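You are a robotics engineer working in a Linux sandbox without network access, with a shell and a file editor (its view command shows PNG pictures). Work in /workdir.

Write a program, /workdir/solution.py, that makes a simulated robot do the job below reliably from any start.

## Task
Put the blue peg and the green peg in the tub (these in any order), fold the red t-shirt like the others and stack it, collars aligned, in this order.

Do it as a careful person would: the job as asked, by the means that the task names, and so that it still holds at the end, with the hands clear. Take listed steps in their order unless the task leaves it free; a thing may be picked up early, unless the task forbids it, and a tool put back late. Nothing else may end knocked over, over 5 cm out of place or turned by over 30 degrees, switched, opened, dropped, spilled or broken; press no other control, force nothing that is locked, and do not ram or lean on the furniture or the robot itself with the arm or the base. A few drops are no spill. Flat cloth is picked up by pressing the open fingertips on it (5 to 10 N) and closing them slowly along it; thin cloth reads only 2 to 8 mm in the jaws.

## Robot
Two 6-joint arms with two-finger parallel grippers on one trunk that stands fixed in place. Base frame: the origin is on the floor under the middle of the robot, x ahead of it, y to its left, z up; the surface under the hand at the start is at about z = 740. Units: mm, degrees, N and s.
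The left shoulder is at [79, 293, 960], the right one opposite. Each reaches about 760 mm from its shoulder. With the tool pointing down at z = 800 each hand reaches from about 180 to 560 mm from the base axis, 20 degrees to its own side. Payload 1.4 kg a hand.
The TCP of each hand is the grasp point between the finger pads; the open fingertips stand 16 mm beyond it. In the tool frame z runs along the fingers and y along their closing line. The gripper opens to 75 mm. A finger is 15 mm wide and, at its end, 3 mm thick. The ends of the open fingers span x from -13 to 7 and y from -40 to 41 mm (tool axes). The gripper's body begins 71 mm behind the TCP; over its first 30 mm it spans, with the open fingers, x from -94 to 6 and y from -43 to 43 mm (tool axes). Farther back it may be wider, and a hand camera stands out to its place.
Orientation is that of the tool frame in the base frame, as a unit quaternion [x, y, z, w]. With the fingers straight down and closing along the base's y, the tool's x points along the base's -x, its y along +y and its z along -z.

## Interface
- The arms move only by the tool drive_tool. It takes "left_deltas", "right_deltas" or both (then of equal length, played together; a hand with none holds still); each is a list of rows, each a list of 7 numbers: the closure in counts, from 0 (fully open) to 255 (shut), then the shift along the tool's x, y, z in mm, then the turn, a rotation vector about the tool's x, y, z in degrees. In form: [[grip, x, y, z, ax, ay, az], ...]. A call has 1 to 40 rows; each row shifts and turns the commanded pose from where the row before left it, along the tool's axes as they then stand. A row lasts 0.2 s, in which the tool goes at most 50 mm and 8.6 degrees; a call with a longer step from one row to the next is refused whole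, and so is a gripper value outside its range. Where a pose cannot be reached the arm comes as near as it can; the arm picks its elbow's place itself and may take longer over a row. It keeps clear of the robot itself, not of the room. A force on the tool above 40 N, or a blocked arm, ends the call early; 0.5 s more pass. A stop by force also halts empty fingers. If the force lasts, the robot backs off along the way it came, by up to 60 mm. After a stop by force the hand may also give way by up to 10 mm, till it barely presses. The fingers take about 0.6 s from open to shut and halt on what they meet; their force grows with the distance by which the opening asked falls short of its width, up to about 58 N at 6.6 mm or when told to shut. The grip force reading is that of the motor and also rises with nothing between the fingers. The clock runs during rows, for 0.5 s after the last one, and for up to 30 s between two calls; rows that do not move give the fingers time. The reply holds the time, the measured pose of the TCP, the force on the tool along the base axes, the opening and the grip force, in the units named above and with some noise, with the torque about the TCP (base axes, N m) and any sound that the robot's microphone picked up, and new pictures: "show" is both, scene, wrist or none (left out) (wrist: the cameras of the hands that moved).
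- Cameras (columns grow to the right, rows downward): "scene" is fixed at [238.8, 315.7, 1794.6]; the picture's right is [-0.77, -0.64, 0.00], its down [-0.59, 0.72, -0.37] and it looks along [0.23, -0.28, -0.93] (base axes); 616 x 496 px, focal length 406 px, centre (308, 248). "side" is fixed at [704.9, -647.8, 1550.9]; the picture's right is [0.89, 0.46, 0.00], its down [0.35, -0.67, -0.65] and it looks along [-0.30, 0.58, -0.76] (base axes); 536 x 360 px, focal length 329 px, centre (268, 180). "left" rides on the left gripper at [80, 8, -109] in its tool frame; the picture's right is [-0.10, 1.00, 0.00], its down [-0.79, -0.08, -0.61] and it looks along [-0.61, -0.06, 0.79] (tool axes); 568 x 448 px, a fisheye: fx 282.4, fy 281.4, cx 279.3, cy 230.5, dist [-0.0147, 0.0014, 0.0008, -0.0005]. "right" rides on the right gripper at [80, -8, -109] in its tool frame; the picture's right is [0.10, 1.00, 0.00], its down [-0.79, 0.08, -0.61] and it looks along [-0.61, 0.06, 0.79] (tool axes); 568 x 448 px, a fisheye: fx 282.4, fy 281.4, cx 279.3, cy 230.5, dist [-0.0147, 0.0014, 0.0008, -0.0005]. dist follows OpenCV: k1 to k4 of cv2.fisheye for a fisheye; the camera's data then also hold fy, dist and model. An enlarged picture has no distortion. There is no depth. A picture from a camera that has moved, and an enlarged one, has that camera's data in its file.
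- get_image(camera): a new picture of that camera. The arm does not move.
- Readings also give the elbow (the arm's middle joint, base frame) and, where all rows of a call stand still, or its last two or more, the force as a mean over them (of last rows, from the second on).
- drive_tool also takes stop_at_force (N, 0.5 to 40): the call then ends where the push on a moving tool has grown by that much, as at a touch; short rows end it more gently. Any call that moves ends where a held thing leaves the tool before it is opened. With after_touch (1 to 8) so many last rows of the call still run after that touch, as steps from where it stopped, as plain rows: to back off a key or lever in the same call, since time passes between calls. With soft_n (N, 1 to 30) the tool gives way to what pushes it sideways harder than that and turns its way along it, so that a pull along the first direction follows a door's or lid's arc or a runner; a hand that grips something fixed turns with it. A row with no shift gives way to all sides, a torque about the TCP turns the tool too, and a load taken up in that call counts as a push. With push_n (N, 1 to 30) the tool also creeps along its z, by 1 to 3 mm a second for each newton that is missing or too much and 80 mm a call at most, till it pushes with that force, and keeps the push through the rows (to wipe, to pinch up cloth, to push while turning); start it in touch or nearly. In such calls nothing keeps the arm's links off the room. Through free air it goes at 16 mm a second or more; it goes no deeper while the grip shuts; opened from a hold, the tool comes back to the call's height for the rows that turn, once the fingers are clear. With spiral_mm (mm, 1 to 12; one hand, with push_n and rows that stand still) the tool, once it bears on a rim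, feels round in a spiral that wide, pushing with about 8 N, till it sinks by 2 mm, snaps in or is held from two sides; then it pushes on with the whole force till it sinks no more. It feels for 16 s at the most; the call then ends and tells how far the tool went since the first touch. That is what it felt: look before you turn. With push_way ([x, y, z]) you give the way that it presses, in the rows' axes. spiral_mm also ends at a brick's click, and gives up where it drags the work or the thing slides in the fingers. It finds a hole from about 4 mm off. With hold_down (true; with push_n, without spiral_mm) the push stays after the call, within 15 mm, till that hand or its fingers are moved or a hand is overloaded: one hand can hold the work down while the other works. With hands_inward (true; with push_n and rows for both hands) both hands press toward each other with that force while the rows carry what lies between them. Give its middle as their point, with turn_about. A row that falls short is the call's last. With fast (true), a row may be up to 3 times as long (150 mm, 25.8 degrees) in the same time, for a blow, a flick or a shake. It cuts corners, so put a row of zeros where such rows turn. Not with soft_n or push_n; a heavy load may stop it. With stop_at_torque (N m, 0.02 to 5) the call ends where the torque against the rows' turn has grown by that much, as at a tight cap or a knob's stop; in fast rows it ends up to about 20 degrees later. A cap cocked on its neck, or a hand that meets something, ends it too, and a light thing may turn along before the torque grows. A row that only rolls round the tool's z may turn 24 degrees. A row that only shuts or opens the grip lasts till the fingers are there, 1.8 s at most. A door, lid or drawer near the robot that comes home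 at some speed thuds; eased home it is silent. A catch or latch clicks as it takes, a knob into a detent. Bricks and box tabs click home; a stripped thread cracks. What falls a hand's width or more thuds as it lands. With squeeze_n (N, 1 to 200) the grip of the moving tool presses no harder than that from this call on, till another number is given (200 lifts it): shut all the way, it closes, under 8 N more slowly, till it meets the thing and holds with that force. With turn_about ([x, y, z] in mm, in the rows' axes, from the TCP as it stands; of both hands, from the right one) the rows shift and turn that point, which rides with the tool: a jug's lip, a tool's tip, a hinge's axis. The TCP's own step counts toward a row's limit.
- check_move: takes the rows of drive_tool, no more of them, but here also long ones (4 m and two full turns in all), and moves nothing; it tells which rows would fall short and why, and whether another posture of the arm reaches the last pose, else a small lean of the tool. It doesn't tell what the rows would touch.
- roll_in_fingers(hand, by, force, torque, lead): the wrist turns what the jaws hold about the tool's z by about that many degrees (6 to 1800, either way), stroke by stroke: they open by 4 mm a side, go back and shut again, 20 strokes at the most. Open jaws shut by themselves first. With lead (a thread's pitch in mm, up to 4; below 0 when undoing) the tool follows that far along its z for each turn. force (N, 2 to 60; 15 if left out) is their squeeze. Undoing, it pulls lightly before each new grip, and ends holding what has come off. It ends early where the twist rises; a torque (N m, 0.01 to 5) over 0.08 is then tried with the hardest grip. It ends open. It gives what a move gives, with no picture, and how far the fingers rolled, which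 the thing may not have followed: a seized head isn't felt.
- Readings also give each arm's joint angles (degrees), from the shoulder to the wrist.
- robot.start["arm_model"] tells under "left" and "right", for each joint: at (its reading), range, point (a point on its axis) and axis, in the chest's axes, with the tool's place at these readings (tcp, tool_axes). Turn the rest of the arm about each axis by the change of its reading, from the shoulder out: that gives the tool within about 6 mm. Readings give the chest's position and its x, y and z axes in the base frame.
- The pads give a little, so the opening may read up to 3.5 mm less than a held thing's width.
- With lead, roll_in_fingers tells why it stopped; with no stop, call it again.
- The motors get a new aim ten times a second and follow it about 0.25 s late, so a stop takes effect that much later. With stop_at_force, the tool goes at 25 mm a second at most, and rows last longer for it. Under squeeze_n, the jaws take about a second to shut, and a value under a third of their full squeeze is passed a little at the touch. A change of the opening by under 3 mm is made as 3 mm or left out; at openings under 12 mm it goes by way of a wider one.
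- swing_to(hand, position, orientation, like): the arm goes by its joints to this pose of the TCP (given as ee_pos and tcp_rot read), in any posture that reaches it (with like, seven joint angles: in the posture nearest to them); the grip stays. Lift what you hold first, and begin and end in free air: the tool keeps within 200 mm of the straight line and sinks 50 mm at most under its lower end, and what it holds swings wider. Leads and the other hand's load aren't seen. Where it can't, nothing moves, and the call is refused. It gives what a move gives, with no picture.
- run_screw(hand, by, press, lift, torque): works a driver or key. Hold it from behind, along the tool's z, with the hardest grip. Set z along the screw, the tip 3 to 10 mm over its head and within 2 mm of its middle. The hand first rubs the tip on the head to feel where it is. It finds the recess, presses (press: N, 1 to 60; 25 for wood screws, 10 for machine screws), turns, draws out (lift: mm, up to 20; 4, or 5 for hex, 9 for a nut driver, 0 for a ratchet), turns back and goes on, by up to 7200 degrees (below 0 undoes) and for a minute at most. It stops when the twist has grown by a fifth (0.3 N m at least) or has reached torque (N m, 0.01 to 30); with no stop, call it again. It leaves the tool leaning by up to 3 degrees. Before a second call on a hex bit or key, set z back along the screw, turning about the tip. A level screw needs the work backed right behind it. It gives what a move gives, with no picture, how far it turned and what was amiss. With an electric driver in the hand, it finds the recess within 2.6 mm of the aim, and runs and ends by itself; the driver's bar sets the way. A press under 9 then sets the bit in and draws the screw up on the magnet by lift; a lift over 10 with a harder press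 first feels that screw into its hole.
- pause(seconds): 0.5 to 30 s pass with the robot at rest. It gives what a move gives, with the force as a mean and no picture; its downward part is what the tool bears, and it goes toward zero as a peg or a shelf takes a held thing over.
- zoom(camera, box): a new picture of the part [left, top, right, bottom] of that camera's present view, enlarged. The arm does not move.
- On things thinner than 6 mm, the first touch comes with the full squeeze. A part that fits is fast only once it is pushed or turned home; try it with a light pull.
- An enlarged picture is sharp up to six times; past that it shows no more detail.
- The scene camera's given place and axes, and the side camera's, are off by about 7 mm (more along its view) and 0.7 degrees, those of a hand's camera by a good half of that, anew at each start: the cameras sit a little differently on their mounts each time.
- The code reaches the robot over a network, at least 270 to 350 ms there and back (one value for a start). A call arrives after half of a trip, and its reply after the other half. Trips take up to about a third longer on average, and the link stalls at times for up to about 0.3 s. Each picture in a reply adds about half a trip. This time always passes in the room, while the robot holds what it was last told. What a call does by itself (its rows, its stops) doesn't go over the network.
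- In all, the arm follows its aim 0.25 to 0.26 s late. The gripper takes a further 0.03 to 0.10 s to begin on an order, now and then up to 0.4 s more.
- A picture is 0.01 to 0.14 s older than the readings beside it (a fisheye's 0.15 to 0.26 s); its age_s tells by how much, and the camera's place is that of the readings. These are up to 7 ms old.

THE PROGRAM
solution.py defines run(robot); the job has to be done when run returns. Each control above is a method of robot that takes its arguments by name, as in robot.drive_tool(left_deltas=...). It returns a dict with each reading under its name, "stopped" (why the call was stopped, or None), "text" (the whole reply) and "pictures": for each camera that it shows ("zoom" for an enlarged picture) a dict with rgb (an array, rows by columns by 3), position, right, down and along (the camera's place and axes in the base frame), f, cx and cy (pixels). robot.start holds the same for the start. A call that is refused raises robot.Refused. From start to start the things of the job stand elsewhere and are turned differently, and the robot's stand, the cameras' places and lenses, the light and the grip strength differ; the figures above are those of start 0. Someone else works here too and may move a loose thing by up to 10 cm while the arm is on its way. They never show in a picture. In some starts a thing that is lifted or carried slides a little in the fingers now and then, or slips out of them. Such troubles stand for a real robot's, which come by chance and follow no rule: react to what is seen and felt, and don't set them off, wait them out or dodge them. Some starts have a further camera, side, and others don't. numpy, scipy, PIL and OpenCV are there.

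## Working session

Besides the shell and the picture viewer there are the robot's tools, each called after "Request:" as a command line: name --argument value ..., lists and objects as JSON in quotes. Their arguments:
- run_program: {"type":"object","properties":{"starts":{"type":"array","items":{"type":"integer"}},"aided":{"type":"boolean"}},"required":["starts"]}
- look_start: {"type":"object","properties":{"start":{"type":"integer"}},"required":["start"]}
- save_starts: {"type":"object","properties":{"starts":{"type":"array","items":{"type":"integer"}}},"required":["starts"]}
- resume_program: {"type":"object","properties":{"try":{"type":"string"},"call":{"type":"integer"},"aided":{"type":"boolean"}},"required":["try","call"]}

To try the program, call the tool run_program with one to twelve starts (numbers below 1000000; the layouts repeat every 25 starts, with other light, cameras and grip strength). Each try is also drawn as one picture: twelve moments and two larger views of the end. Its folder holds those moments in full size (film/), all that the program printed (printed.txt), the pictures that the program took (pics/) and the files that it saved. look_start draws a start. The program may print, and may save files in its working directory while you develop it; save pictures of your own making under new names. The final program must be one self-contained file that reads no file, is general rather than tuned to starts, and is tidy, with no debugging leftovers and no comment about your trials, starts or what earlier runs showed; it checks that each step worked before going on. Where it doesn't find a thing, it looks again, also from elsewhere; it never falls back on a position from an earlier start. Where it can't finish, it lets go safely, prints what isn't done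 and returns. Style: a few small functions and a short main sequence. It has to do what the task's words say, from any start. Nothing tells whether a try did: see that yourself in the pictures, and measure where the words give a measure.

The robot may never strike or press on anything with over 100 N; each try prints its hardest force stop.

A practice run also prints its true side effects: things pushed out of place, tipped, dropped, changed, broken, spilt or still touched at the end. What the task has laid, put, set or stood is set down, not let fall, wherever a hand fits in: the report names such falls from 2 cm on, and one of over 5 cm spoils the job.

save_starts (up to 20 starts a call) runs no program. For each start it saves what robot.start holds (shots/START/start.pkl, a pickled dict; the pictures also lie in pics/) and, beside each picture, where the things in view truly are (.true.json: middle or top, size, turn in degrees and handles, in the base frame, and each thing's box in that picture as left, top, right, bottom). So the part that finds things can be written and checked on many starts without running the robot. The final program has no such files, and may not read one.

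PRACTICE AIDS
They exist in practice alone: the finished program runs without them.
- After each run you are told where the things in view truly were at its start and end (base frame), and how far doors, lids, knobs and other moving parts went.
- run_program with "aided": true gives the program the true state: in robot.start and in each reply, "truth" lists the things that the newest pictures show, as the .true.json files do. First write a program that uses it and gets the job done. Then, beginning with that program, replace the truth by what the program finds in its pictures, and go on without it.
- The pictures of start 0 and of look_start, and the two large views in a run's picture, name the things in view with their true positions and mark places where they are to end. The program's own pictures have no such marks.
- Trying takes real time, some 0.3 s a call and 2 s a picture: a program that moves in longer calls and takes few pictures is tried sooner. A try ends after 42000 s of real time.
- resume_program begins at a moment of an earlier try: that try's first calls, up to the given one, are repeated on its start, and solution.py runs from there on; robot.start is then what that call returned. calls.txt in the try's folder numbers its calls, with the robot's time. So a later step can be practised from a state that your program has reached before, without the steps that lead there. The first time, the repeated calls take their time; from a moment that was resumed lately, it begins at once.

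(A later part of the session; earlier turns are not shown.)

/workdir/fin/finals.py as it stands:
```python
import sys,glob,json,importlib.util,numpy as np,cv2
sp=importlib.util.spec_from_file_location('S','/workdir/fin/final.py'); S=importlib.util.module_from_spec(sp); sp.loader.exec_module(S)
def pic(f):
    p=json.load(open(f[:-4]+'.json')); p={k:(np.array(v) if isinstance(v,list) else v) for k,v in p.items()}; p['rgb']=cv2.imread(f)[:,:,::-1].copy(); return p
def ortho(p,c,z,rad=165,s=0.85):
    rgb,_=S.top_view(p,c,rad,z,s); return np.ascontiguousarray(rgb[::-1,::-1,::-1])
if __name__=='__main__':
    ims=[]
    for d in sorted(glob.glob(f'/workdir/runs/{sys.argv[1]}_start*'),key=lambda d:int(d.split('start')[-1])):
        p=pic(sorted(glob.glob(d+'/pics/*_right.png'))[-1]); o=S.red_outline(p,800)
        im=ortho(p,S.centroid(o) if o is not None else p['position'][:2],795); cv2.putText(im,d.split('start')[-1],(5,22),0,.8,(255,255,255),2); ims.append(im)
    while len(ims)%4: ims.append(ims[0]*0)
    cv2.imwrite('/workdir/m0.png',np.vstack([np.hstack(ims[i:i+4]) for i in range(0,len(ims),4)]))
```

```bash
cd /workdir/fin; cat b_pegs.py; cat d_stack.py
```

```text
# ---------------------------------------------------------------- pegs

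PEG_LENGTH, PEG_HEIGHT, PEG_GAP, PEG_SQUEEZE = 82.0, 15.0, 50.0, 15
TUB_SIZE, TUB_RIM, TUB_FLOOR = np.array([130.0, 100.0]), TABLE + 50, TABLE + 4
CARRY, CLOTH_CLEARANCE = TUB_RIM + 30, 8.0
BETWEEN_ARMS = np.array([400.0, 0.0])


def cloth_near(picture, measure, level, place):
    return np.mean(measure(top_view(picture, place, 40, TABLE + 10, 2.0)[0]) > level) > 0.1


def find_peg(picture, colour, centre=MIDDLE, radius=650, tolerance=2.2):
    """Frame along the peg of this colour, or None."""
    rgb, places = top_view(picture, centre, radius + 50, TABLE + PEG_HEIGHT / 2, 1.5)
    strength, best = tint(rgb, colour), (tolerance, None)
    for level in (0.35, 0.25, 0.17, 0.1, 0.0, -0.2):
        _, labels, stats, _ = cv2.connectedComponentsWithStats((strength > level).astype(np.uint8))
        for label in np.flatnonzero((stats[:, 4] > 200) & (stats[:, 2:4].max(1) < 75)):
            blob = (labels == label).astype(np.uint8)
            ring = cv2.dilate(blob, np.ones((15, 15))) - cv2.dilate(blob, np.ones((7, 7)))
            own, around = np.percentile(strength[blob > 0], 80), np.percentile(strength[ring > 0], 80)
            points = places[blob > 0]
            frame, size = boxed(points, bearing(np.linalg.svd(points - points.mean(0), full_matrices=False)[2][0]))
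            misfit = abs(size[0] - PEG_LENGTH) / 8 + abs(size[1] - 26) / 12 + max(0, 0.3 - own + around) * 8
            near = np.linalg.norm(frame.origin - centre) < radius and 150 < frame.origin[0] < 850
            if misfit < best[0] and own > 0.08 and near and not cloth_near(picture, yellowness, 0.28, frame.origin):
                best = misfit, frame
    return best[1]


def find_tub(picture, centre=MIDDLE, radius=550):
    """Frame along the tub, known by its bright rim, or None."""
    rgb, places = top_view(picture, centre, radius + 90, TUB_RIM, 2.0)
    light = np.log(cv2.GaussianBlur(rgb.astype(np.float32), (0, 0), 0.7).min(2) + 10)
    seen = cv2.erode((rgb.max(2) > 12).astype(np.uint8), np.ones((7, 7)))
    slopes = np.dstack(np.gradient(light)) * seen[..., None]
    slopes = (slopes / (np.linalg.norm(slopes, axis=2, keepdims=True) + 0.03)).astype(np.float32)
    grid, best = np.dstack(np.mgrid[-90:91:2, -90:91:2]), (0.38, None)
    for yaw in range(-180, 0, 3):
        corner = np.abs(Frame([0, 0], yaw).local(grid)) - TUB_SIZE / 2 + 20
        outside = np.linalg.norm(np.maximum(corner, 0), axis=2) + np.minimum(corner.max(2), 0) - 20
        rim = np.exp(-((outside + 1.5) / 3) ** 2) + 0.7 / (1 + np.exp(np.clip(outside, -30, 30)))
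        pattern = np.dstack(np.gradient(rim)).astype(np.float32)
        match = cv2.matchTemplate(slopes, pattern, cv2.TM_CCORR) / np.linalg.norm(pattern, axis=2).sum()
        row, column = np.unravel_index(match.argmax(), match.shape)
        if match[row, column] > best[0]:
            best = match[row, column], Frame(places[row + 45, column + 45], yaw)
    return best[1]


def lies_in(tub, picture, colour):
    rgb, places = top_view(picture, tub.origin, 80, TUB_FLOOR + PEG_HEIGHT, 1.0)
    inside = (np.abs(tub.local(places)) < TUB_SIZE / 2).all(2) & (rgb.max(2) > 40)
    return np.count_nonzero((tint(rgb, colour) > 0.15) & inside) > 200


def low_tip(xy, floor, frame, gap):
    """The fingertips' place at which the lower one just clears the floor."""
    return at(xy, floor + 2 + gap / 2 * abs(frame[2, 1]) + 8 * abs(frame[2, 0]))


def grip_axes(arm, xy, yaw, spare=0, veer=0):
    """Tool axes for working at a place or a little beyond it, with the jaws closing across a direction."""
    heading = bearing(xy - arm.base)
    return arm.least_lean([at(xy, TABLE), at(xy + spare * along(heading), CARRY + 10)], yaw, heading + veer)


def peg_axes(arm, peg):
    """Tool axes and opening for a peg. Far out the jaws stay level, and turn a crosswise peg as they close."""
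    across, choices = peg.yaw - bearing(peg.origin - arm.base), []
    for turn, veer in product(across * np.array([0, 0.2, 0.4]), repeat=2):
        with suppress(Trouble):
            frame = grip_axes(arm, peg.origin, peg.yaw - turn, veer=veer)
            choices.append((abs(frame[2, 1]) + frame[2, 2] / 2 + abs(turn) / 250, frame, PEG_GAP + abs(turn) / 2))
    if not choices:
        raise Trouble(f"the {arm.name} hand cannot reach the peg")
    return min(choices, key=lambda choice: choice[0])[1:]


def check_peg_held(arm):
    if arm.width < 6:
        raise Trouble("the peg is not in the jaws")


def rise_off_cloth(rig, arm, tip):
    """Lift the fingertips till they are clear of the cloth they touch. Gives how far their goal had to rise."""
    clear, rise = arm.pose()[0][2] + CLOTH_CLEARANCE, 0.0
    for _ in range(5):
        missing = clear - arm.pose()[0][2]
        if missing < 1.5:
            return rise
        rise += missing
        rig.move(arm, dict(tip=tip + rise * UP, press=0.0, rows=2), dict(rows=1))
    raise Trouble("the fingertips do not come clear of the cloth")


def take_peg(rig, arm, colour, peg):
    """Grip a peg across its middle and lift it. Gives its axis in the tool's frame."""
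    rig.approach(arm, peg.origin)
    for _ in range(4):
        expected = peg.headed_near(bearing(peg.origin - arm.base))
        frame, gap = peg_axes(arm, expected)
        above = at(peg.origin, TABLE + 300 * (1 + frame[2, 2])) - 85 * frame[:, 2]
        picture = rig.peek(arm, dict(tip=above, frame=frame, gap=gap))
        peg = find_peg(picture, colour, peg.origin, 130, 3.2)
        if peg is None:
            raise Trouble(f"the {colour} peg is not where it was seen")
        if peg.agrees_with(expected):
            break
    frame, gap = peg_axes(arm, peg.headed_near(expected.yaw))
    floor = TABLE + rig.touch_down({arm: dict(tip=low_tip(peg.origin, TABLE, frame, gap), frame=frame, gap=gap)})[arm]
    place = peg.origin + arm.shortfall()[:2] / 2
    if cloth_near(picture, redness, 0.24, peg.origin):
        floor += rise_off_cloth(rig, arm, low_tip(place, floor, frame, gap))
    rig.move(arm, dict(tip=low_tip(place, floor, frame, gap), press=0.0, rows=2),
             dict(tip=low_tip(place, floor, frame, 22), gap=SHUT, rows=4), dict(rows=3), squeeze_n=PEG_SQUEEZE)
    rig.move(arm, dict(tip=at(peg.origin, CARRY), step=20))
    check_peg_held(arm)
    return frame.T @ unit(np.cross(frame[:, 1], UP))


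def set_down(rig, arm, tip, frame):
    """Lower the held peg from above this place, let it go and rise again."""
    rig.move(arm, dict(tip=at(tip, CARRY), frame=frame, step=30), dict(rows=1), dict(tip=tip + 14 * UP, step=12))
    check_peg_held(arm)
    rig.move(arm, dict(tip=tip + arm.shortfall(), step=6), dict(rows=1), dict(gap=34.0, rows=2), dict(rows=2))
    rig.move(arm, dict(tip=at(tip, CARRY), step=15), squeeze_n=200)


def pass_across(rig, arm, colour, peg):
    """Lay a peg where the other hand can take it."""
    take_peg(rig, arm, colour, peg)
    turn = bearing(BETWEEN_ARMS - arm.base) - bearing(peg.origin - arm.base)
    frame = spin(UP * np.radians(turn)) @ arm.goal["frame"]
    set_down(rig, arm, low_tip(BETWEEN_ARMS, CLOTH + 4, frame, 34), frame)
    rig.retreat(arm)


def tub_pose(arm, tub, floor, axis):
    """The lowest pose of the hand at which peg and fingers fit into the tub's opening."""
    fingers = [[x, y * (20 + back / 4), -back] for back in range(0, 90, 5)
               for x, y in product((7, -13 - 0.93 * back), (-1, 1))]
    peg = [axis * end * PEG_LENGTH / 2 + [0, side, 0] for end, side in product((-1, 1), (-12, 12))]
    poses = []
    for turn, spare in product((0, -12, 12, -25, 25), (0, 12, 25)):
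        with suppress(Trouble):
            frame = grip_axes(arm, tub.origin, tub.yaw + turn, spare)
            points = np.array(peg + fingers) @ frame.T
            for height in np.arange(floor + 5 - points[:, 2].min(), TUB_RIM, 2):
                box, size = boxed(points[height + points[:, 2] < TUB_RIM + 4, :2], tub.yaw)
                if (size < TUB_SIZE - 24).all():
                    if arm.reaches(at(tub.origin - box.origin, CARRY + 20), frame, elbow=28):
                        poses.append((at(tub.origin - box.origin, height), frame))
                    break
    if not poses:
        raise Trouble("the hand does not fit into the tub")
    return min(poses, key=lambda pose: pose[0][2])


def put_in_tub(rig, arm, colour, peg, tub, floor):
    """Lay a peg in the tub. Tells whether it is then seen there."""
    axis = take_peg(rig, arm, colour, peg)
    for _ in range(4):
        heading = bearing(tub.origin - arm.base)
        expected = tub.headed_near(heading)
        tip, frame = tub_pose(arm, expected, floor, axis)
        picture = rig.peek(arm, dict(tip=at(arm.base + 400 * along(heading), CARRY + 30), frame=attitude(heading),
                                     step=30), dict(tip=at(tip, CARRY + 20), frame=frame, step=30))
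        check_peg_held(arm)
        tub = find_tub(picture, tub.origin, 130) or find_tub(rig.look(tub.origin, 250), tub.origin, 150) or tub
        if tub.agrees_with(expected):
            break
    set_down(rig, arm, *tub_pose(arm, tub.headed_near(expected.yaw), floor, axis))
    picture = rig.peek(arm, dict(tip=arm.way_up()))
    rig.park(arm)
    return lies_in(tub, picture, colour)


def stow_peg(rig, colour, floor):
    """Get a peg into the tub, on top of what lies there up to this height."""
    for _ in range(7):
        try:
            peg = rig.find(lambda picture: find_peg(picture, colour), f"the {colour} peg")
            tub = rig.find(find_tub, "the tub")
            if (np.abs(tub.local(peg.origin)) < TUB_SIZE / 2 + 5).all():
                return
            near, far = sorted(rig.arms, key=lambda arm: np.linalg.norm(tub.origin - arm.base))
            if peg.origin[1] * far.side > 0 and np.linalg.norm(peg.origin - near.base) > 520:
                pass_across(rig, far, colour, peg)
            elif put_in_tub(rig, near, colour, peg, tub, floor):
                return
        except Trouble as trouble:
            let_go_safely(rig, trouble)
    raise Trouble(f"the {colour} peg is not in the tub")


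# ---------------------------------------------------------------- stacking

PILE_TOP = TABLE + 42
HAND_CAMERA = np.array([80.0, 0.0, -109.0])
CAMERA_LEAST_X, CAMERA_LEAST_Z, PAT_LEAST_X, CREASE_LEAST_X = 190.0, 895.0, 240.0, 166.0  # clear of the robot's base
HOLD_U, HOLD_DEPTH = 75, 37.0  # from the packet's crease, and from its sides
SCOOP_TILT, SCOOP_GAP, LANDING_TILT, LANDING_REAR, NEAR_SPLAY = 66, 50.0, 74, 25, -25
HANG, SWEEP, SKIM = 230.0, 180.0, 35.0


def yellow_outline(picture, centre=np.array([330.0, 0.0]), radius=650):
    """The outline of the shirt on top of the pile, or None."""
    rgb, places = top_view(picture, centre, radius, PILE_TOP - 8, 2.0)
    glare = np.maximum(0, rgb[..., 0] / 500 - 0.4)
    strength = (yellowness(rgb) + glare) * (rgb.max(2) > 45) * (np.abs(places[..., 0] - 350) < 230)
    level = (cv2.blur(strength, (45, 45)).max() + np.median(strength[strength > 0])) / 2
    pixels = largest_contour(cv2.morphologyEx((strength > level).astype(np.uint8), cv2.MORPH_OPEN, np.ones((3, 3))))
    outline = places[pixels[:, 1], pixels[:, 0]]
    return outline if area(outline) > 10000 else None


def view_from_above(rig, place):
    arm, tip = nearer_arm(rig, place), at(place, 990)
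    rig.approach(arm, place)
    frame = arm.least_lean([tip], 90 * arm.side, bearing(place - arm.base))
    picture = rig.peek(arm, dict(tip=tip, frame=frame, gap=OPEN))
    rig.park(arm)
    return picture


class Pile:
    """The top folded shirt: the frame at its middle, headed toward its collar, and its size."""

    def __init__(self, rig):
        for _ in range(3):
            self.viewpoint = centroid(rig.find(yellow_outline, "the pile"))
            outline = yellow_outline(view_from_above(rig, self.viewpoint), self.viewpoint, 260)
            if outline is not None:
                break
        else:
            raise Trouble("the pile is not where it was seen")
        frame, self.size = max((squared(outline, yaw) for yaw in (0, 90)), key=lambda box: box[1][0])
        u, v = frame.local(outline).T
        if (np.abs(v) + u).max() > (np.abs(v) - u).max() + 4:  # the corners at the collar end are the blunter ones
            frame = Frame(frame.origin, wrap(frame.yaw + 180))
        self.frame = self.frame_in_hand_view = frame
        seen = yellow_outline(rig.look(frame.origin, 220), frame.origin, 200)
        if seen is not None:
            self.frame = Frame(follow(frame, frame.local(outline), seen).origin, frame.yaw)

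    def red_on_top(self, rig):
        """The red t-shirt's outline in the pile's frame, seen from where the pile was measured."""
        outline = red_outline(view_from_above(rig, self.viewpoint), PILE_TOP + 14)
        if outline is None:
            raise Trouble("the red t-shirt is not seen on the pile")
        return self.frame_in_hand_view.local(outline)


def within_reach(arm, *keys, room=0.0):
    """Whether the arm reaches these keys with its camera clear of the robot's base, with so much room to spare."""
    def clear(key):
        tcp, axes = arm.reading_at(key["tip"], key["frame"])
        x, _, z = tcp + axes @ HAND_CAMERA
        return x > CAMERA_LEAST_X + room or z > CAMERA_LEAST_Z + room

    return all(arm.reaches(key["tip"], key["frame"], elbow=24) and clear(key) for key in keys)


class Carry:
    """How both hands take the packet by its sides, from its crease frame on the table to the one on the pile.

    The hand far from the pile lets go at the frame release, and the near hand draws the packet on to goal.
    A hand's splay is its turn from square to the packet's side; rear lifts the hand's front edge.
    """

    def __init__(self, rig, packet, crease, room):
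        self.near, self.far = rig.arms if crease.origin[1] > 0 else rig.arms[::-1]
        self.packet, self.half = packet.frame, packet.width / 2
        self.depth = dict.fromkeys(rig.arms, HOLD_DEPTH)
        self.first_splay, self.last_splay = dict.fromkeys(rig.arms, 0), dict.fromkeys(rig.arms, NEAR_SPLAY)
        self.plan_landing(crease)
        self.first_splay = {arm: self.plan_scoop(arm, room) for arm in rig.arms}

    def hold(self, arm, frame, splay, floor, tilt, gap=SHUT, back=0.0, out=0.0, rear=0.0, **more):
        """A key with the fingers pointing in from the side, the lower one on the floor at the grip or back from it."""
        outward = frame.yaw + 90 * arm.side + splay * self.far.side
        angle, spread = np.radians(tilt), max(gap, 10) / 2
        place = frame.world(self.u, (self.half - self.depth[arm] + out) * arm.side)
        place += along(outward) * (back / np.cos(np.radians(splay)) - spread * np.cos(angle))
        axes = spin(at(along(outward), 0) * np.radians(rear * arm.side))
        axes = axes @ leaning(wrap(outward + 90, 180), outward + 180, tilt)
        return dict(tip=at(place, floor + (3 + spread) * np.sin(angle)), gap=gap, frame=axes, **more)

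    def far_hold(self, frame, floor, share=1.0, stretch=0.0, **more):
        """The far hand's key, a share of the way from scooping to landing; stretched, it reaches farther."""
        splay = self.first_splay[self.far] * (1 - share) + self.last_splay[self.far] * share
        tilt = SCOOP_TILT * (1 - share) + LANDING_TILT * share
        return self.hold(self.far, frame, splay + 15 * stretch, floor, tilt + 10 * stretch, **more)

    def near_hold(self, frame, floor, share=1.0, rear=0.0, landed=False, **more):
        """The near hand's key, as flat as its reach allows; once landed, with room to draw out."""
        def key(tilt, out):
            return self.hold(self.near, frame, splay, floor, tilt, out=out, rear=0.6 * rear * tilt / 50, **more)

        splay = self.first_splay[self.near] * (1 - share) + self.last_splay[self.near] * share
        outs = (-2, 53) if landed else (-4,)
        tilts = range(int(58 - 8 * share), 0, -3)
        return key(next((t for t in tilts if within_reach(self.near, *(key(t, out) for out in outs))), 0), outs[0])

    def stage(self, frame, floor, stretch=0.0, landed=False, **more):
        return {self.near: self.near_hold(frame, floor, landed=landed, **more),
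                self.far: self.far_hold(frame, floor, stretch=stretch, **more)}

    def plan_landing(self, crease):
        """Choose the grips, the far hand's splay and the frames release and goal, as that hand's reach allows.

        What its reach falls short is made up by the near hand's draw and by a shallower grip.
        """
        def awkwardness(choice):
            return np.sum(((np.array(choice) - [HOLD_U, 0, 0, 0]) / [8, 6, 22, 30]) ** 2) + min(choice[2], 12) / 25

        choices = product(range(HOLD_U, 110, 5), range(0, 30, 5), range(0, 120, 6), range(-40, 45, 5))
        for self.u, ahead, short, self.last_splay[self.far] in sorted(choices, key=awkwardness):
            shallower = np.clip(short - 10, 0, 8)
            self.depth[self.far], draw, self.goal = HOLD_DEPTH - shallower, short - shallower, crease.moved(ahead, 0)
            self.release = self.goal.moved(draw * (115 - self.u) / 70, draw * self.far.side)
            low = self.far_hold(self.release, PILE_TOP + 8)
            skimming = self.far_hold(self.release, PILE_TOP + SKIM, rear=LANDING_REAR)
            if within_reach(self.far, low, skimming, room=5) and self.plan_sweep(crease):
                return
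        raise Trouble(f"the {self.far.name} hand cannot reach the pile")

    def plan_sweep(self, crease):
        """Seek a frame high over the pile's front from which the packet can be laid down nearly straight backward."""
        ahead, self.high = SWEEP - self.u - crease.local(self.release.origin)[0], PILE_TOP + HANG - self.u
        for aside, self.stretch in product((0, 10, 20), (0, 0.5, 1)):
            self.over = self.release.moved(ahead, aside * self.far.side)
            if within_reach(self.far, self.far_hold(self.over, self.high, stretch=self.stretch, rear=LANDING_REAR)):
                return True
        return False

    def plan_scoop(self, arm, room):
        """The splay nearest to its last one at which a hand gets under the packet."""
        for splay in sorted(range(-25, 40, 5), key=lambda splay: abs(splay - self.last_splay[arm])):
            if within_reach(arm, *(self.hold(arm, self.packet, splay, TABLE + height, SCOOP_TILT, SCOOP_GAP, back)
                                   for height, back in ((0, 0), (0, 60), (90, 60))), room=room):
                return splay
        raise Trouble(f"the {arm.name} hand cannot get under the folded t-shirt")


def check_packet_held(rig):
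    if min(arm.width for arm in rig.arms) < 2:
        raise Trouble("the folded t-shirt is not in both hands")


def scoop_up(rig, carry):
    """Slide the lower fingers under the packet's sides and shut the jaws."""
    def stage(height, back, gap=SCOOP_GAP, **more):
        return {arm: carry.hold(arm, carry.packet, splay, floors[arm] + height, SCOOP_TILT, gap, back, **more)
                for arm, splay in carry.first_splay.items()}

    floors, outside = dict.fromkeys(rig.arms, TABLE), HOLD_DEPTH + 24
    for arm, key in stage(0, outside + 120).items():
        rig.approach(arm, key["tip"][:2] + [50, 0])
    rig.together(stage(90, outside))
    floors = {arm: TABLE + error for arm, error in rig.touch_down(stage(0, outside)).items()}
    rig.together(stage(10, outside, press=0.0), stage(1, outside - 4, step=4), stage(1, 0, step=7), stage(1, 0))
    rig.together(stage(1, 0, SHUT, rows=6), stage(1, 0, SHUT, rows=3), squeeze_n=25)
    check_packet_held(rig)


def carry_over(rig, carry):
    """Bring the packet over the pile and lay it down backward, which draws its hanging collar end out."""
    over, stretch, release, rear = carry.over, carry.stretch, carry.release, LANDING_REAR
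    rig.together(carry.stage(carry.packet.moved(0, -2 * carry.far.side), carry.high - 45, share=0, step=12),
                 *[carry.stage(carry.packet.toward(over, share), carry.high, stretch * share ** 3,
                               share=share, rear=rear * share, step=25) for share in (0.25, 0.5, 0.75, 1)])
    check_packet_held(rig)
    rig.together(carry.stage(over.toward(release, 0.1), carry.high - 25, stretch, rear=rear, step=12),
                 carry.stage(over.toward(release, 0.75), PILE_TOP + SKIM + 5, stretch / 2, rear=rear, step=10),
                 carry.stage(release, PILE_TOP + SKIM, rear=rear, step=10),
                 carry.stage(release, PILE_TOP + 22, landed=True, rear=rear / 3, step=6))


def lay_off(rig, carry, arm, frame):
    """Draw one side of the landed packet on to this frame, set it down, and slide the fingers out sideways."""
    def key(share, floor):
        return carry.stage(carry.release.toward(frame, share), floor, landed=True)[arm]

    lift = np.linalg.norm(frame.origin - carry.release.origin) / 2
    with suppress(Trouble):  # a hand that stops short this close over the pile lets go where it is
        rig.move(arm, key(0.2, PILE_TOP + 20 + lift), key(0.85, PILE_TOP + 20 + lift), key(1, PILE_TOP + 20), step=6)
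        rig.move(arm, key(1, PILE_TOP + 8 + arm.shortfall()[2]), step=6)
    axes = arm.goal["frame"]
    opened = arm.goal["tip"] + 8 * axes[:, 1] * np.sign(axes[:, 1] @ [0, -arm.side, 1])
    steeper = spin([np.radians(25 if arm is carry.near else 0) * arm.side, 0, 0]) @ axes
    rig.move(arm, dict(tip=opened, gap=26.0, rows=3), dict(rows=2),
             dict(tip=opened + [3, 52 * arm.side, 10], step=10),
             dict(tip=opened + [3, 76 * arm.side, 20], frame=steeper, step=12), squeeze_n=200)


def place_on_pile(rig, packet, pile, room):
    """Take the packet in both hands, and lay it with its middle on that of the pile."""
    crease = pile.frame.moved(6 - max(packet.length, pile.size[0] + 4) / 2, 4 * np.sign(pile.frame.origin[1]))
    carry = Carry(rig, packet, crease.moved(np.clip(CREASE_LEAST_X - crease.origin[0], 0, 7), 0), room)
    scoop_up(rig, carry)
    carry_over(rig, carry)
    lay_off(rig, carry, carry.far, carry.release)
    lay_off(rig, carry, carry.near, carry.goal)
    rig.retreat(*rig.arms)


def pat_flat(rig, pile):
    """Press the air out of the top shirt with the open fingertips."""
    arm = nearer_arm(rig, pile.origin)
    rig.approach(arm, pile.origin)
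    for u, v in ((25, 42), (25, -42), (-30, -42), (-30, 42), (-85, 42), (-85, -42)):
        place = np.maximum(pile.world(u, v), [PAT_LEAST_X, -np.inf])
        stage = {arm: dict(tip=at(place, PILE_TOP + 12), frame=attitude(pile.yaw), gap=56.0, press=0.0)}
        rig.together(raised(stage, 50))
        rig.touch_down(stage)
        rig.together(raised(stage, 50), step=12)
    rig.retreat(arm)


def check_stacked(rig, pile):
    outline = pile.red_on_top(rig)
    overhang = np.r_[-outline.min(0), outline.max(0)] - np.tile(pile.size / 2, 2)
    print("overhang at the crease, right, collar and left edges (mm):", overhang.round())
    if max(np.abs(overhang).max(), np.abs(overhang[:2] + overhang[2:]).max()) > 25:
        raise Trouble("the red t-shirt does not lie square on the pile")


def stack_shirt(rig, folded):
    """Move the folded shirt from its place on the table onto the pile."""
    for room in (20, 30, 40):
        pile, packet = Pile(rig), Packet(rig, folded)
        packet.check_size(pile.size)
        try:
            place_on_pile(rig, packet, pile, room)
        except Trouble as trouble:
            let_go_safely(rig, trouble)
        folded = Frame(centroid(find_red(rig, (folded.origin + pile.frame.origin) / 2, 450, CLOTH)), packet.frame.yaw)
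        if np.linalg.norm(folded.origin - pile.frame.origin) < 100:
            pat_flat(rig, pile.frame)
            return check_stacked(rig, pile)
    raise Trouble("the red t-shirt is not on the pile")


# ---------------------------------------------------------------- the job

def run(robot):
    rig = Rig(robot)
    to_do = ["blue peg into the tub", "green peg into the tub", "fold the red t-shirt", "stack it neatly"]
    try:
        calibrate(rig)
        stow_peg(rig, "blue", TUB_FLOOR)
        print("done:", to_do.pop(0))
        stow_peg(rig, "green", TUB_FLOOR + 12)
        print("done:", to_do.pop(0))
        folded = fold_shirt(rig)
        print("done:", to_do.pop(0))
        stack_shirt(rig, folded)
        print("done:", to_do.pop(0))
    except Exception as trouble:
        let_go_safely(rig, trouble)
        print("not done:", "; ".join(to_do))
```

```bash
cd /workdir/fin; cat recal.py rc3.py rc2.py; cat /workdir/runs/039_start320/printed.txt; ls /workdir/runs/039_start320; ls /workdir/runs/039_start320/pics | head -100
```

```text
import sys,glob,pickle,numpy as np,cv2
from finals import S,pic
from scipy.spatial import cKDTree
np.set_printoptions(precision=1,suppress=True,linewidth=200)
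class R: pass
ST=pickle.load(open('/workdir/shots/0/start.pkl','rb'))
def mount(name):
    p=ST['pictures'][name]; Rt=S.Rotation.from_quat(ST[name+'_tcp_rot']).as_matrix()
    return Rt.T@(np.array(p['position'])-ST[name+'_ee_pos']),Rt.T@np.array([p['right'],p['down'],p['along']]).T
def state(rig,f):
    p=pic(f); name='left' if 'left' in f else 'right'; arm=getattr(rig,name); off,A=mount(name)
    Rt=S.Rotation.from_matrix(np.array([p['right'],p['down'],p['along']]).T@A.T).as_matrix(); tcp=p['position']-Rt@off
    keep=arm.joint_error; arm.joint_error=np.zeros(6); q,_=arm.inverse(tcp+Rt@S.FINGERTIP,Rt); arm.joint_error=keep
    return arm,(tcp,Rt),q,p
def load(d):
    r=R(); r.start=ST; rig=S.Rig(r); fs=sorted(glob.glob(d+'/pics/*.png')); fs=[f for f in fs if '/000_' not in f]
    zs=[i for i,f in enumerate(fs) if 'zoom' in f]; views=[]
    for f in fs[zs[1]+1:zs[2]]:
        arm,reading,q,p=state(rig,f); px=S.edge_pixels(p)[::5]; st=-S.rays(p,px)[:,2]; px,st=px[st>.2],st[st>.2]
        views.append((arm,reading,q,p,px,1/(1+(p['position'][2]-S.TABLE)/st**2/p['f'])))
    return rig,pic(fs[zs[1]]),views,fs
def misses(rig,view,scene):
    arm,reading,q,p=view[:4]; m=S.mounted(p,arm,reading,q); seen=S.on_plane(m,S.edge_pixels(p),S.CLOTH+2)
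    seen=seen[np.linalg.norm(seen-m['position'][:2],axis=1)<280]
    o=S.red_outline(S.shifted(scene,rig.scene_error[:3],S.spin(rig.scene_error[3:])),S.CLOTH)
    return np.median(cKDTree(o).query(seen)[0]) if len(seen)>100 else np.nan
def later(rig,fs):
    out=[]
    for a,b in zip(fs[16:],fs[17:]):
        if 'zoom' in a and 'zoom' not in b and S.red_outline(pic(a),744) is not None: out.append((b.split('/')[-1][:5],round(float(misses(rig,state(rig,b),pic(a))),1)))
    return out
if __name__=='__main__':
  for d in sys.argv[1:]:
    rig,ov,views,fs=load('/workdir/runs/'+d)
    print(d,len(views),'raw',np.array([misses(rig,v,ov) for v in views])); print(' raw later',later(rig,fs))
    print(' fit',S.fit_errors(rig,ov,views),np.array([misses(rig,v,ov) for v in views]),[len(v[4]) for v in views])
    print(' scene',rig.scene_error/S.SCENE_SPREAD,*[np.r_[a.joint_error,a.camera_error]/S.ARM_SPREAD for a in rig.arms]); print(' later',later(rig,fs))
import os; os.environ['OMP_NUM_THREADS']=os.environ['OPENBLAS_NUM_THREADS']='1'
from recal import *
import lay,inspect,time,multiprocessing as mp
cv2.setNumThreads(0)
SRC=inspect.getsource(S.fit_errors)
def variant(**k):
    s=SRC
    for a,b in k.get('sub',[]): assert a in s,a; s=s.replace(a,b)
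    s=s.replace("    return 3 * np.median","    rig.cost=np.sum(residuals(x,1.5)**2); rig.x=x\n    return 3 * np.median")
    g=dict(S.__dict__); g.update(k.get('g',{})); exec(s,g); return g['fit_errors']
def score(d,fit):
    rig,ov,views,fs=load(d); t=time.process_time(); m=fit(rig,ov,views); t=time.process_time()-t
    o=S.red_outline(S.shifted(ov,rig.scene_error[:3],S.spin(rig.scene_error[3:])),744); l=S.shirt_frame(o).local(o)
    C=np.array(lay.things(int(d.split('start')[-1])%25)['red t-shirt']['own_corners'])[:,:2]
    err=np.array([o[(l@[1,1]).argmax()],o[(l@[1,-1]).argmax()],o[l[:,1].argmin()],o[l[:,1].argmax()]])-C
    lat=[v for k,v in later(rig,fs) if v==v][:-1]
    return m,rig.cost,*err[:2].mean(0),*err[2:].mean(0),np.nanmax([misses(rig,v,ov) for v in views]),np.median(lat),np.sort(lat)[-1],t
V={'now':{},'long':dict(sub=[('(6.0, 1.5)','(20.0, 6.0, 1.5)'),('max_nfev=12','max_nfev=30')])}
def job(a): return score(a[0],variant(**V[a[1]]))
def table(ds,names):
    with mp.Pool(min(8,os.cpu_count())) as p: return np.array(p.map(job,[(d,n) for d in ds for n in names])).reshape(len(ds),len(names),-1)
DS=sorted(glob.glob('/workdir/runs/03[489]_start*'))
if __name__=='__main__':
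    r=table(DS,list(V)); print('misfit cost hem dx dy  cuffs dx dy  worstview later-median later-max secs')
    for d,x in zip(DS,r): print(d[-12:],*[' '.join(f'{v:5.1f}' for v in y)+' |' for y in x])
from recal import *
rig,ov,views,fs=load('/workdir/runs/039_start320'); S.fit_errors(rig,ov,views)
sc=lambda p:S.shifted(p,rig.scene_error[:3],S.spin(rig.scene_error[3:]))
o=S.red_outline(sc(ov),744); f=S.shirt_frame(o); l=f.local(o)
print('corners',o[(l@[1,1]).argmax()],o[(l@[1,-1]).argmax()],o[l[:,1].argmin()],o[l[:,1].argmax()],'true (596,296) (652,-32) (326,-175) (240,322)')
im=np.full((900,1500,3),255,np.uint8)
def draw(pts,c,dx):
    for x,y in pts: cv2.circle(im,(int(dx+450-y*1.1),int(950-x*1.1)),1,c,-1)
draw(o,(0,0,0),0)
for v,c in zip(views[:6],[(255,0,0),(0,160,0),(0,0,255),(200,0,200),(0,160,200),(200,160,0)]):
    m=S.mounted(v[3],*v[:3]); draw(S.on_plane(m,v[4],744),c,0); print(np.degrees(v[2]),m['position'])
d='/workdir/runs/039_start320/pics/'; draw(S.red_outline(sc(pic(d+'172_zoom.png')),744),(0,0,0),750)
for n,c in (('134',(255,0,0)),('174',(0,0,255))):
    arm,rd,q,p=state(rig,d+n+'_left.png'); m=S.mounted(p,arm,rd,q); draw(S.on_plane(m,S.edge_pixels(p),746),c,750); tip=arm.forward(q)[0]; print(np.degrees(q),m['position'],tip,arm.forward(q)[1][:,2]); cv2.circle(im,(int(1200-tip[1]*1.1),int(950-tip[0]*1.1)),5,c,-1)
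cv2.imwrite('/workdir/m1.png',im[100:850])
done: blue peg into the tub
done: green peg into the tub
trouble: the red t-shirt is not where it was seen
trouble: the red t-shirt is not where it was seen
trouble: the red t-shirt is not where it was seen
trouble: the red t-shirt is not where it was seen
trouble: the red t-shirt is not where it was seen
trouble: a side of the red t-shirt is not folded in
not done: fold the red t-shirt; stack it neatly
calls.txt
film
film.png
pics
printed.txt
solution.py
000_left.json
000_left.png
000_right.json
000_right.png
000_scene.json
000_scene.png
000_side.json
000_side.png
003_zoom.json
003_zoom.png
004_zoom.json
004_zoom.png
007_left.json
007_left.png
008_left.json
008_left.png
009_left.json
009_left.png
011_left.json
011_left.png
012_left.json
012_left.png
014_left.json
014_left.png
018_right.json
018_right.png
019_right.json
019_right.png
021_right.json
021_right.png
022_right.json
022_right.png
024_right.json
024_right.png
025_right.json
025_right.png
028_zoom.json
028_zoom.png
029_zoom.json
029_zoom.png
032_left.json
032_left.png
045_zoom.json
045_zoom.png
046_zoom.json
046_zoom.png
049_right.json
049_right.png
057_right.json
057_right.png
059_zoom.json
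059_zoom.png
064_right.json
064_right.png
067_zoom.json
067_zoom.png
068_zoom.json
068_zoom.png
070_left.json
070_left.png
072_left.json
072_left.png
073_left.json
073_left.png
074_left.json
074_left.png
086_zoom.json
086_zoom.png
087_zoom.json
087_zoom.png
089_right.json
089_right.png
096_right.json
096_right.png
097_zoom.json
097_zoom.png
102_right.json
102_right.png
104_zoom.json
104_zoom.png
106_right.json
106_right.png
109_zoom.json
109_zoom.png
110_zoom.json
110_zoom.png
111_zoom.json
111_zoom.png
122_zoom.json
122_zoom.png
132_zoom.json
132_zoom.png
134_left.json
134_left.png
140_zoom.json
140_zoom.png
142_left.json
142_left.png
148_zoom.json
148_zoom.png
```

```bash
cd /workdir/fin; cat finals.py lay.py; python3 rc2.py; python3 recal.py 039_start320; nproc
```

```text
import sys,glob,json,importlib.util,numpy as np,cv2
sp=importlib.util.spec_from_file_location('S','/workdir/fin/final.py'); S=importlib.util.module_from_spec(sp); sp.loader.exec_module(S)
def pic(f):
    p=json.load(open(f[:-4]+'.json')); p={k:(np.array(v) if isinstance(v,list) else v) for k,v in p.items()}; p['rgb']=cv2.imread(f)[:,:,::-1].copy(); return p
def ortho(p,c,z,rad=165,s=0.85):
    rgb,_=S.top_view(p,c,rad,z,s); return np.ascontiguousarray(rgb[::-1,::-1,::-1])
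if __name__=='__main__':
    ims=[]
    for d in sorted(glob.glob(f'/workdir/runs/{sys.argv[1]}_start*'),key=lambda d:int(d.split('start')[-1])):
        p=pic(sorted(glob.glob(d+'/pics/*_right.png'))[-1]); o=S.red_outline(p,800)
        im=ortho(p,S.centroid(o) if o is not None else p['position'][:2],795); cv2.putText(im,d.split('start')[-1],(5,22),0,.8,(255,255,255),2); ims.append(im)
    while len(ims)%4: ims.append(ims[0]*0)
    cv2.imwrite('/workdir/m0.png',np.vstack([np.hstack(ims[i:i+4]) for i in range(0,len(ims),4)]))
import json,pickle,glob,numpy as np
from finals import S
def things(n):
    T={}
    for f in glob.glob(f'/workdir/shots/{n}/pics/*.true.json'): T.update({t['name']:t for t in json.load(open(f))['things']})
    return T
from cmp import PILES as P0
PILES=list(P0)
for n in range(13,25):
    t=things(n).get('folded yellow t-shirt'); PILES.append((*t['centre'][:2],S.wrap(t['yaw']+90,180)) if t else None)
class R: pass
def rig(n=0):
    r=R(); r.start=pickle.load(open(f'/workdir/shots/{n}/start.pkl','rb')); return S.Rig(r)
def shirt(n):
    T=things(n)['red t-shirt']; nk=np.array(T['neck'][:2]); h=np.array(T['own_corners'])[:2,:2].mean(0); return S.Frame((nk[0]-12,nk[1]),S.bearing(h-nk))
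def plan(g,n,length=235,dx=0,room=20):
    s=shirt(n); pk=R(); pk.frame=S.Frame((S.COLLAR_X+abs(s.yaw),s.origin[1]),s.yaw).moved(72+dx,0); pk.width=178
    pile=S.Frame(PILES[n][:2],PILES[n][2]); crease=pile.moved(6-length/2,-4)
    c=S.Carry(g,pk,crease.moved(np.clip(S.CREASE_LEAST_X-crease.origin[0],0,7),0),room); return c,pile,crease
if __name__=='__main__':
    np.set_printoptions(precision=0,suppress=True); g=rig()
    for n in range(25):
        if PILES[n] is None: print(n,None); continue
        c,pile,crease=plan(g,n); o,st=c.over,c.stretch
        print(n,PILES[n],'u',c.u,'goal',crease.local(c.goal.origin),'release',crease.local(c.release.origin),'over',crease.local(o.origin),st,'splay',list(c.first_splay.values()),list(c.last_splay.values()),'packet',c.packet.origin,round(c.packet.yaw))
corners [573.  294.5] [624.4 -25. ] [ 317.4 -171.7] [231.8 334. ] true (596,296) (652,-32) (326,-175) (240,322)
[ -4.8  13.1 116.5  44.8  89.4  -4.9] [242.4 337.7 975.1]
[ 5.6 50.8 66.2 57.  90.1  5.7] [405.5 266.4 934.4]
[25.3 36.2 92.5 45.5 90.4  5.4] [314.8 181.  933.2]
[52.2 48.7 69.5 55.7 90.1 -3.1] [284.3  42.4 937.5]
[ 43.4   4.1 131.8  39.5  86.3 -36.5] [229.3 250.5 955.4]
[ 14.7  -4.6 127.6  51.9  86.7 -25.4] [ 200.6  326.2 1006.9]
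[ 36.4  70.   40.3  29.1 120.7  38.8] [466.1 -35.  829.2] [611.5 -14.2 800.1] [ 0.7  0.1 -0.7]
[ 37.1  68.5  44.7  25.8 122.6  39.2] [462.3 -36.5 822.1] [608.  -13.3 796.7] [ 0.7  0.2 -0.7]
039_start320 12 raw [13.9 15.5 29.3 36.1 11.6 12.2  4.8  6.  20.  30.  10.3  8.5]
 raw later [('049_r', 12.1), ('064_r', nan), ('070_l', 6.3), ('089_r', 12.8), ('102_r', nan), ('106_r', nan), ('134_l', 74.4), ('142_l', 63.5), ('150_l', 68.1), ('158_l', 67.3), ('166_l', 65.1), ('174_l', 60.9)]
 fit 0.82614093171422 [1.5 1.9 2.1 8.1 1.1 3.5 7.1 3.6 3.5 1.5 1.2 2.2] [159, 97, 102, 112, 132, 107, 75, 98, 123, 109, 126, 158]
 scene [-0.7 -0.5  0.1 -0.3  2.1  0.1] [-0.1  1.1  0.4  2.5  0.8 -0.2  0.   0.1  0.4] [-0.   2.   0.   2.1  0.2  0.   0.5 -0.5  1.1]
 later [('049_r', 1.9), ('064_r', nan), ('070_l', 7.5), ('089_r', 3.3), ('102_r', nan), ('106_r', nan), ('134_l', 35.6), ('142_l', 27.5), ('150_l', 30.7), ('158_l', 30.2), ('166_l', 28.4), ('174_l', 25.1)]
2
```

View /workdir/m1.png

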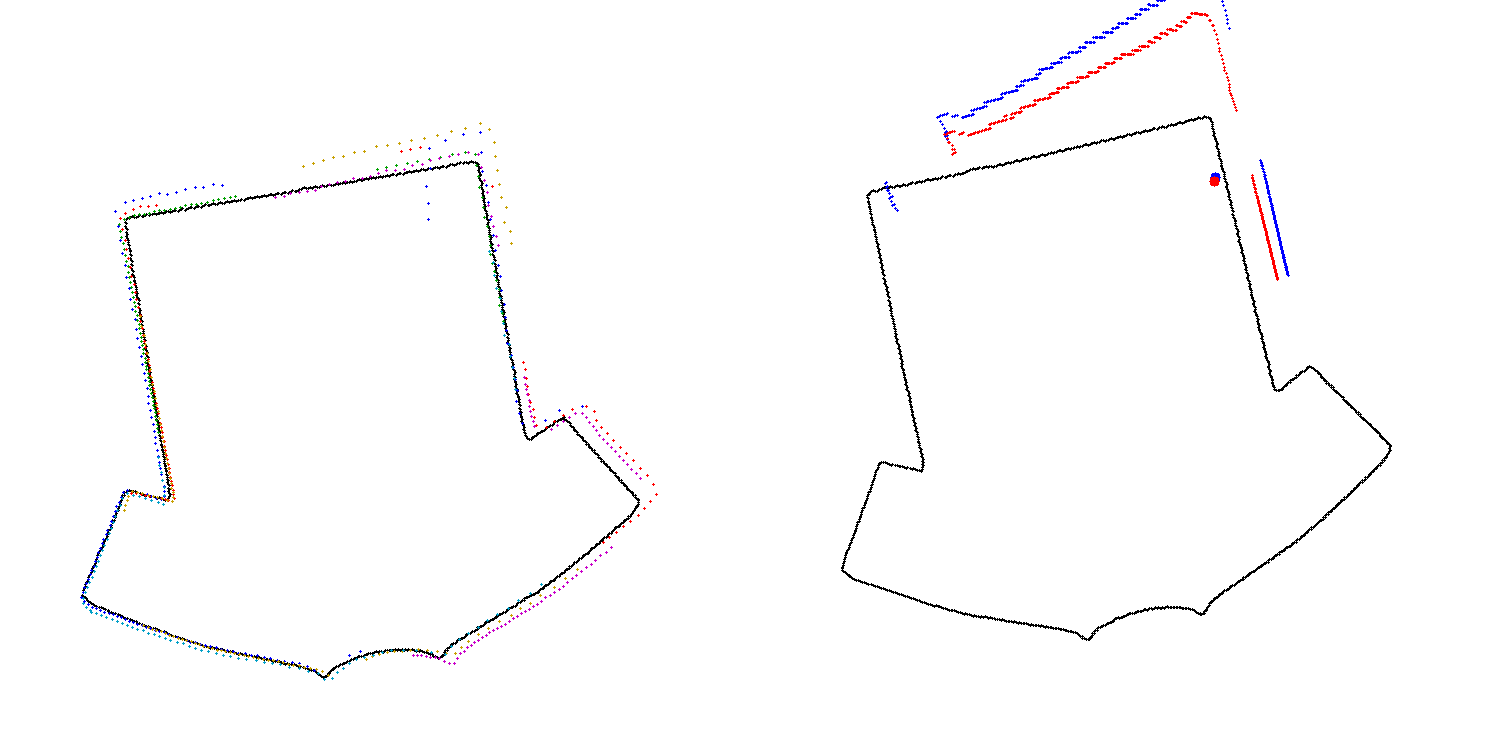

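```bash
cd /workdir; head -c 2500 runs/039_start320/calls.txt; echo; cat runs/039_start320/pics/000_left.json; echo; cat runs/039_start319/pics/000_left.json; echo; cat runs/039_start320/pics/007_left.json; ls shots | tr '\n' ' '; ls runs | grep -E '^03[489]' | tr '\n' ' '
```

```text
1 1.2 s swing_to
2 3.7 s swing_to
3 3.9 s zoom
4 4.4 s zoom
5 6.5 s swing_to
6 8.3 s drive_tool
7 10.8 s drive_tool
8 13.2 s drive_tool
9 15.8 s drive_tool
10 18.6 s drive_tool
11 21.4 s drive_tool
12 23.6 s swing_to
13 25.5 s swing_to
14 27.9 s drive_tool
15 30.6 s drive_tool
16 33.0 s drive_tool
17 35.9 s drive_tool
18 38.6 s drive_tool
19 41.4 s drive_tool
20 43.9 s swing_to
21 45.8 s zoom
22 46.4 s zoom
23 49.9 s swing_to
24 54.5 s drive_tool
25 56.9 s drive_tool
26 61.7 s drive_tool
27 63.5 s drive_tool
28 68.6 s drive_tool
29 71.0 s drive_tool
30 72.8 s drive_tool
31 74.0 s drive_tool
32 76.4 s swing_to
33 76.7 s zoom
34 77.3 s zoom
35 81.5 s swing_to
36 83.5 s drive_tool
37 85.9 s drive_tool
38 87.3 s drive_tool
39 88.7 s drive_tool
40 93.1 s drive_tool
41 94.7 s drive_tool
42 100.1 s drive_tool
43 100.8 s zoom
44 103.7 s drive_tool
45 106.5 s drive_tool
46 108.8 s drive_tool
47 110.3 s drive_tool
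48 112.4 s swing_to
49 112.7 s zoom
50 113.2 s zoom
51 117.2 s swing_to
52 119.2 s drive_tool
53 121.5 s drive_tool
54 123.5 s drive_tool
55 125.0 s drive_tool
56 127.5 s drive_tool
57 131.7 s drive_tool
58 133.6 s drive_tool
59 139.0 s drive_tool
60 141.6 s drive_tool
61 143.6 s drive_tool
62 144.8 s drive_tool
63 147.2 s swing_to
64 147.5 s zoom
65 148.1 s zoom
66 152.7 s swing_to
67 156.8 s drive_tool
68 159.2 s drive_tool
69 160.6 s drive_tool
70 165.0 s drive_tool
71 166.6 s drive_tool
72 171.9 s drive_tool
73 172.6 s zoom
74 175.2 s drive_tool
75 177.8 s drive_tool
76 179.4 s drive_tool
77 181.0 s drive_tool
78 183.1 s swing_to
79 183.4 s zoom
80 185.4 s swing_to
81 189.2 s drive_tool
82 191.0 s swing_to
83 191.3 s zoom
84 191.8 s zoom
85 192.3 s zoom
86 194.5 s swing_to
87 196.9 s swing_to
88 199.8 s drive_tool
89 202.3 s drive_tool
90 205.5 s drive_tool
91 207.0 s drive_tool
92 208.9 s swing_to
93 211.3 s swing_to
94 211.6 s zoom
95 213.7 s swing_to
96 216.1 s swing_to
97 218.6 s drive_tool
98 220.6 s drive_tool
99 223.1 s drive_tool
100 224.6 s drive_tool
101 226.6 s swing_to
102 228.9 s swing_to
103 229.2 s zoom
104 231.8 s swing_to
105 234.8 s drive_tool
106 236.8 s drive_tool
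107 238.1 s drive_tool
108 239.4 s drive_tool
109 241.7 s swing_to
110 242.0 s zoom
111 244.6 s swing_to
112 247.8 s drive_tool
113 249.8 s drive_tool
114 251.1 s drive_tool
115 252.4 s drive_tool
116 254.7 s swing_to
117 255.1 s zoom
118 257.7 s swing_to
119 260.7 s drive_tool
120 263.0 s drive_tool
121 264.2 s drive_tool
122 265.5 s drive_tool
123 267.8 s swing_to
124 26
{"position": [115.5, 527.0, 1090.8], "right": [0.0825, 0.9962, 0.0278], "down": [0.7835, -0.0821, 0.6159], "along": [0.6159, -0.0291, -0.7873], "f": 282.4, "cx": 279.3, "cy": 230.5, "fy": 281.4, "dist": [-0.0147, 0.0014, 0.0008, -0.0005], "model": "fisheye", "age_s": 0.212}
{"position": [184.2, 467.9, 1123.4], "right": [0.0826, 0.9966, -0.0051], "down": [0.7888, -0.0623, 0.6115], "along": [0.6091, -0.0546, -0.7912], "f": 282.4, "cx": 279.3, "cy": 230.5, "fy": 281.4, "dist": [-0.0147, 0.0014, 0.0008, -0.0005], "model": "fisheye", "age_s": 0.212}
{"position": [255.1, 335.7, 967.0], "right": [0.0989, 0.9951, 0.0084], "down": [0.7233, -0.0776, 0.6861], "along": [0.6834, -0.0617, -0.7275], "f": 282.4, "cx": 279.3, "cy": 230.5, "fy": 281.4, "dist": [-0.0147, 0.0014, 0.0008, -0.0005], "model": "fisheye", "age_s": 0.225}0 1 10 11 12 13 14 15 16 17 18 19 2 20 21 22 23 24 3 4 5 6 7 8 9 034_start276 034_start278 034_start280 034_start281 034_start283 034_start284 034_start287 034_start289 034_start290 034_start291 034_start294 034_start299 038_start300 038_start301 038_start302 038_start303 038_start304 038_start305 038_start306 038_start307 038_start308 038_start309 038_start310 038_start311 039_start305 039_start312 039_start313 039_start314 039_start315 039_start316 039_start317 039_start318 039_start319 039_start320 039_start321 039_start331 
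```

Request:
save_starts --starts '[320,305,312,313,314,315,316,317,318,319,321,331]'

```text
shots/320: start.pkl, pics/000_scene.true.json, pics/000_right.true.json, pics/000_left.true.json, pics/000_side.true.json
shots/305: start.pkl, pics/000_scene.true.json, pics/000_right.true.json, pics/000_left.true.json, pics/000_side.true.json
shots/312: start.pkl, pics/000_scene.true.json, pics/000_right.true.json, pics/000_left.true.json, pics/000_side.true.json
shots/313: start.pkl, pics/000_scene.true.json, pics/000_right.true.json, pics/000_left.true.json, pics/000_side.true.json
shots/314: start.pkl, pics/000_scene.true.json, pics/000_right.true.json, pics/000_left.true.json, pics/000_side.true.json
shots/315: start.pkl, pics/000_scene.true.json, pics/000_right.true.json, pics/000_left.true.json, pics/000_side.true.json
shots/316: start.pkl, pics/000_scene.true.json, pics/000_right.true.json, pics/000_left.true.json, pics/000_side.true.json
shots/317: start.pkl, pics/000_scene.true.json, pics/000_right.true.json, pics/000_left.true.json, pics/000_side.true.json
shots/318: start.pkl, pics/000_scene.true.json, pics/000_right.true.json, pics/000_left.true.json, pics/000_side.true.json
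shots/319: start.pkl, pics/000_scene.true.json, pics/000_right.true.json, pics/000_left.true.json, pics/000_side.true.json
shots/321: start.pkl, pics/000_scene.true.json, pics/000_right.true.json, pics/000_left.true.json, pics/000_side.true.json
shots/331: start.pkl, pics/000_scene.true.json, pics/000_right.true.json, pics/000_left.true.json, pics/000_side.true.json
```

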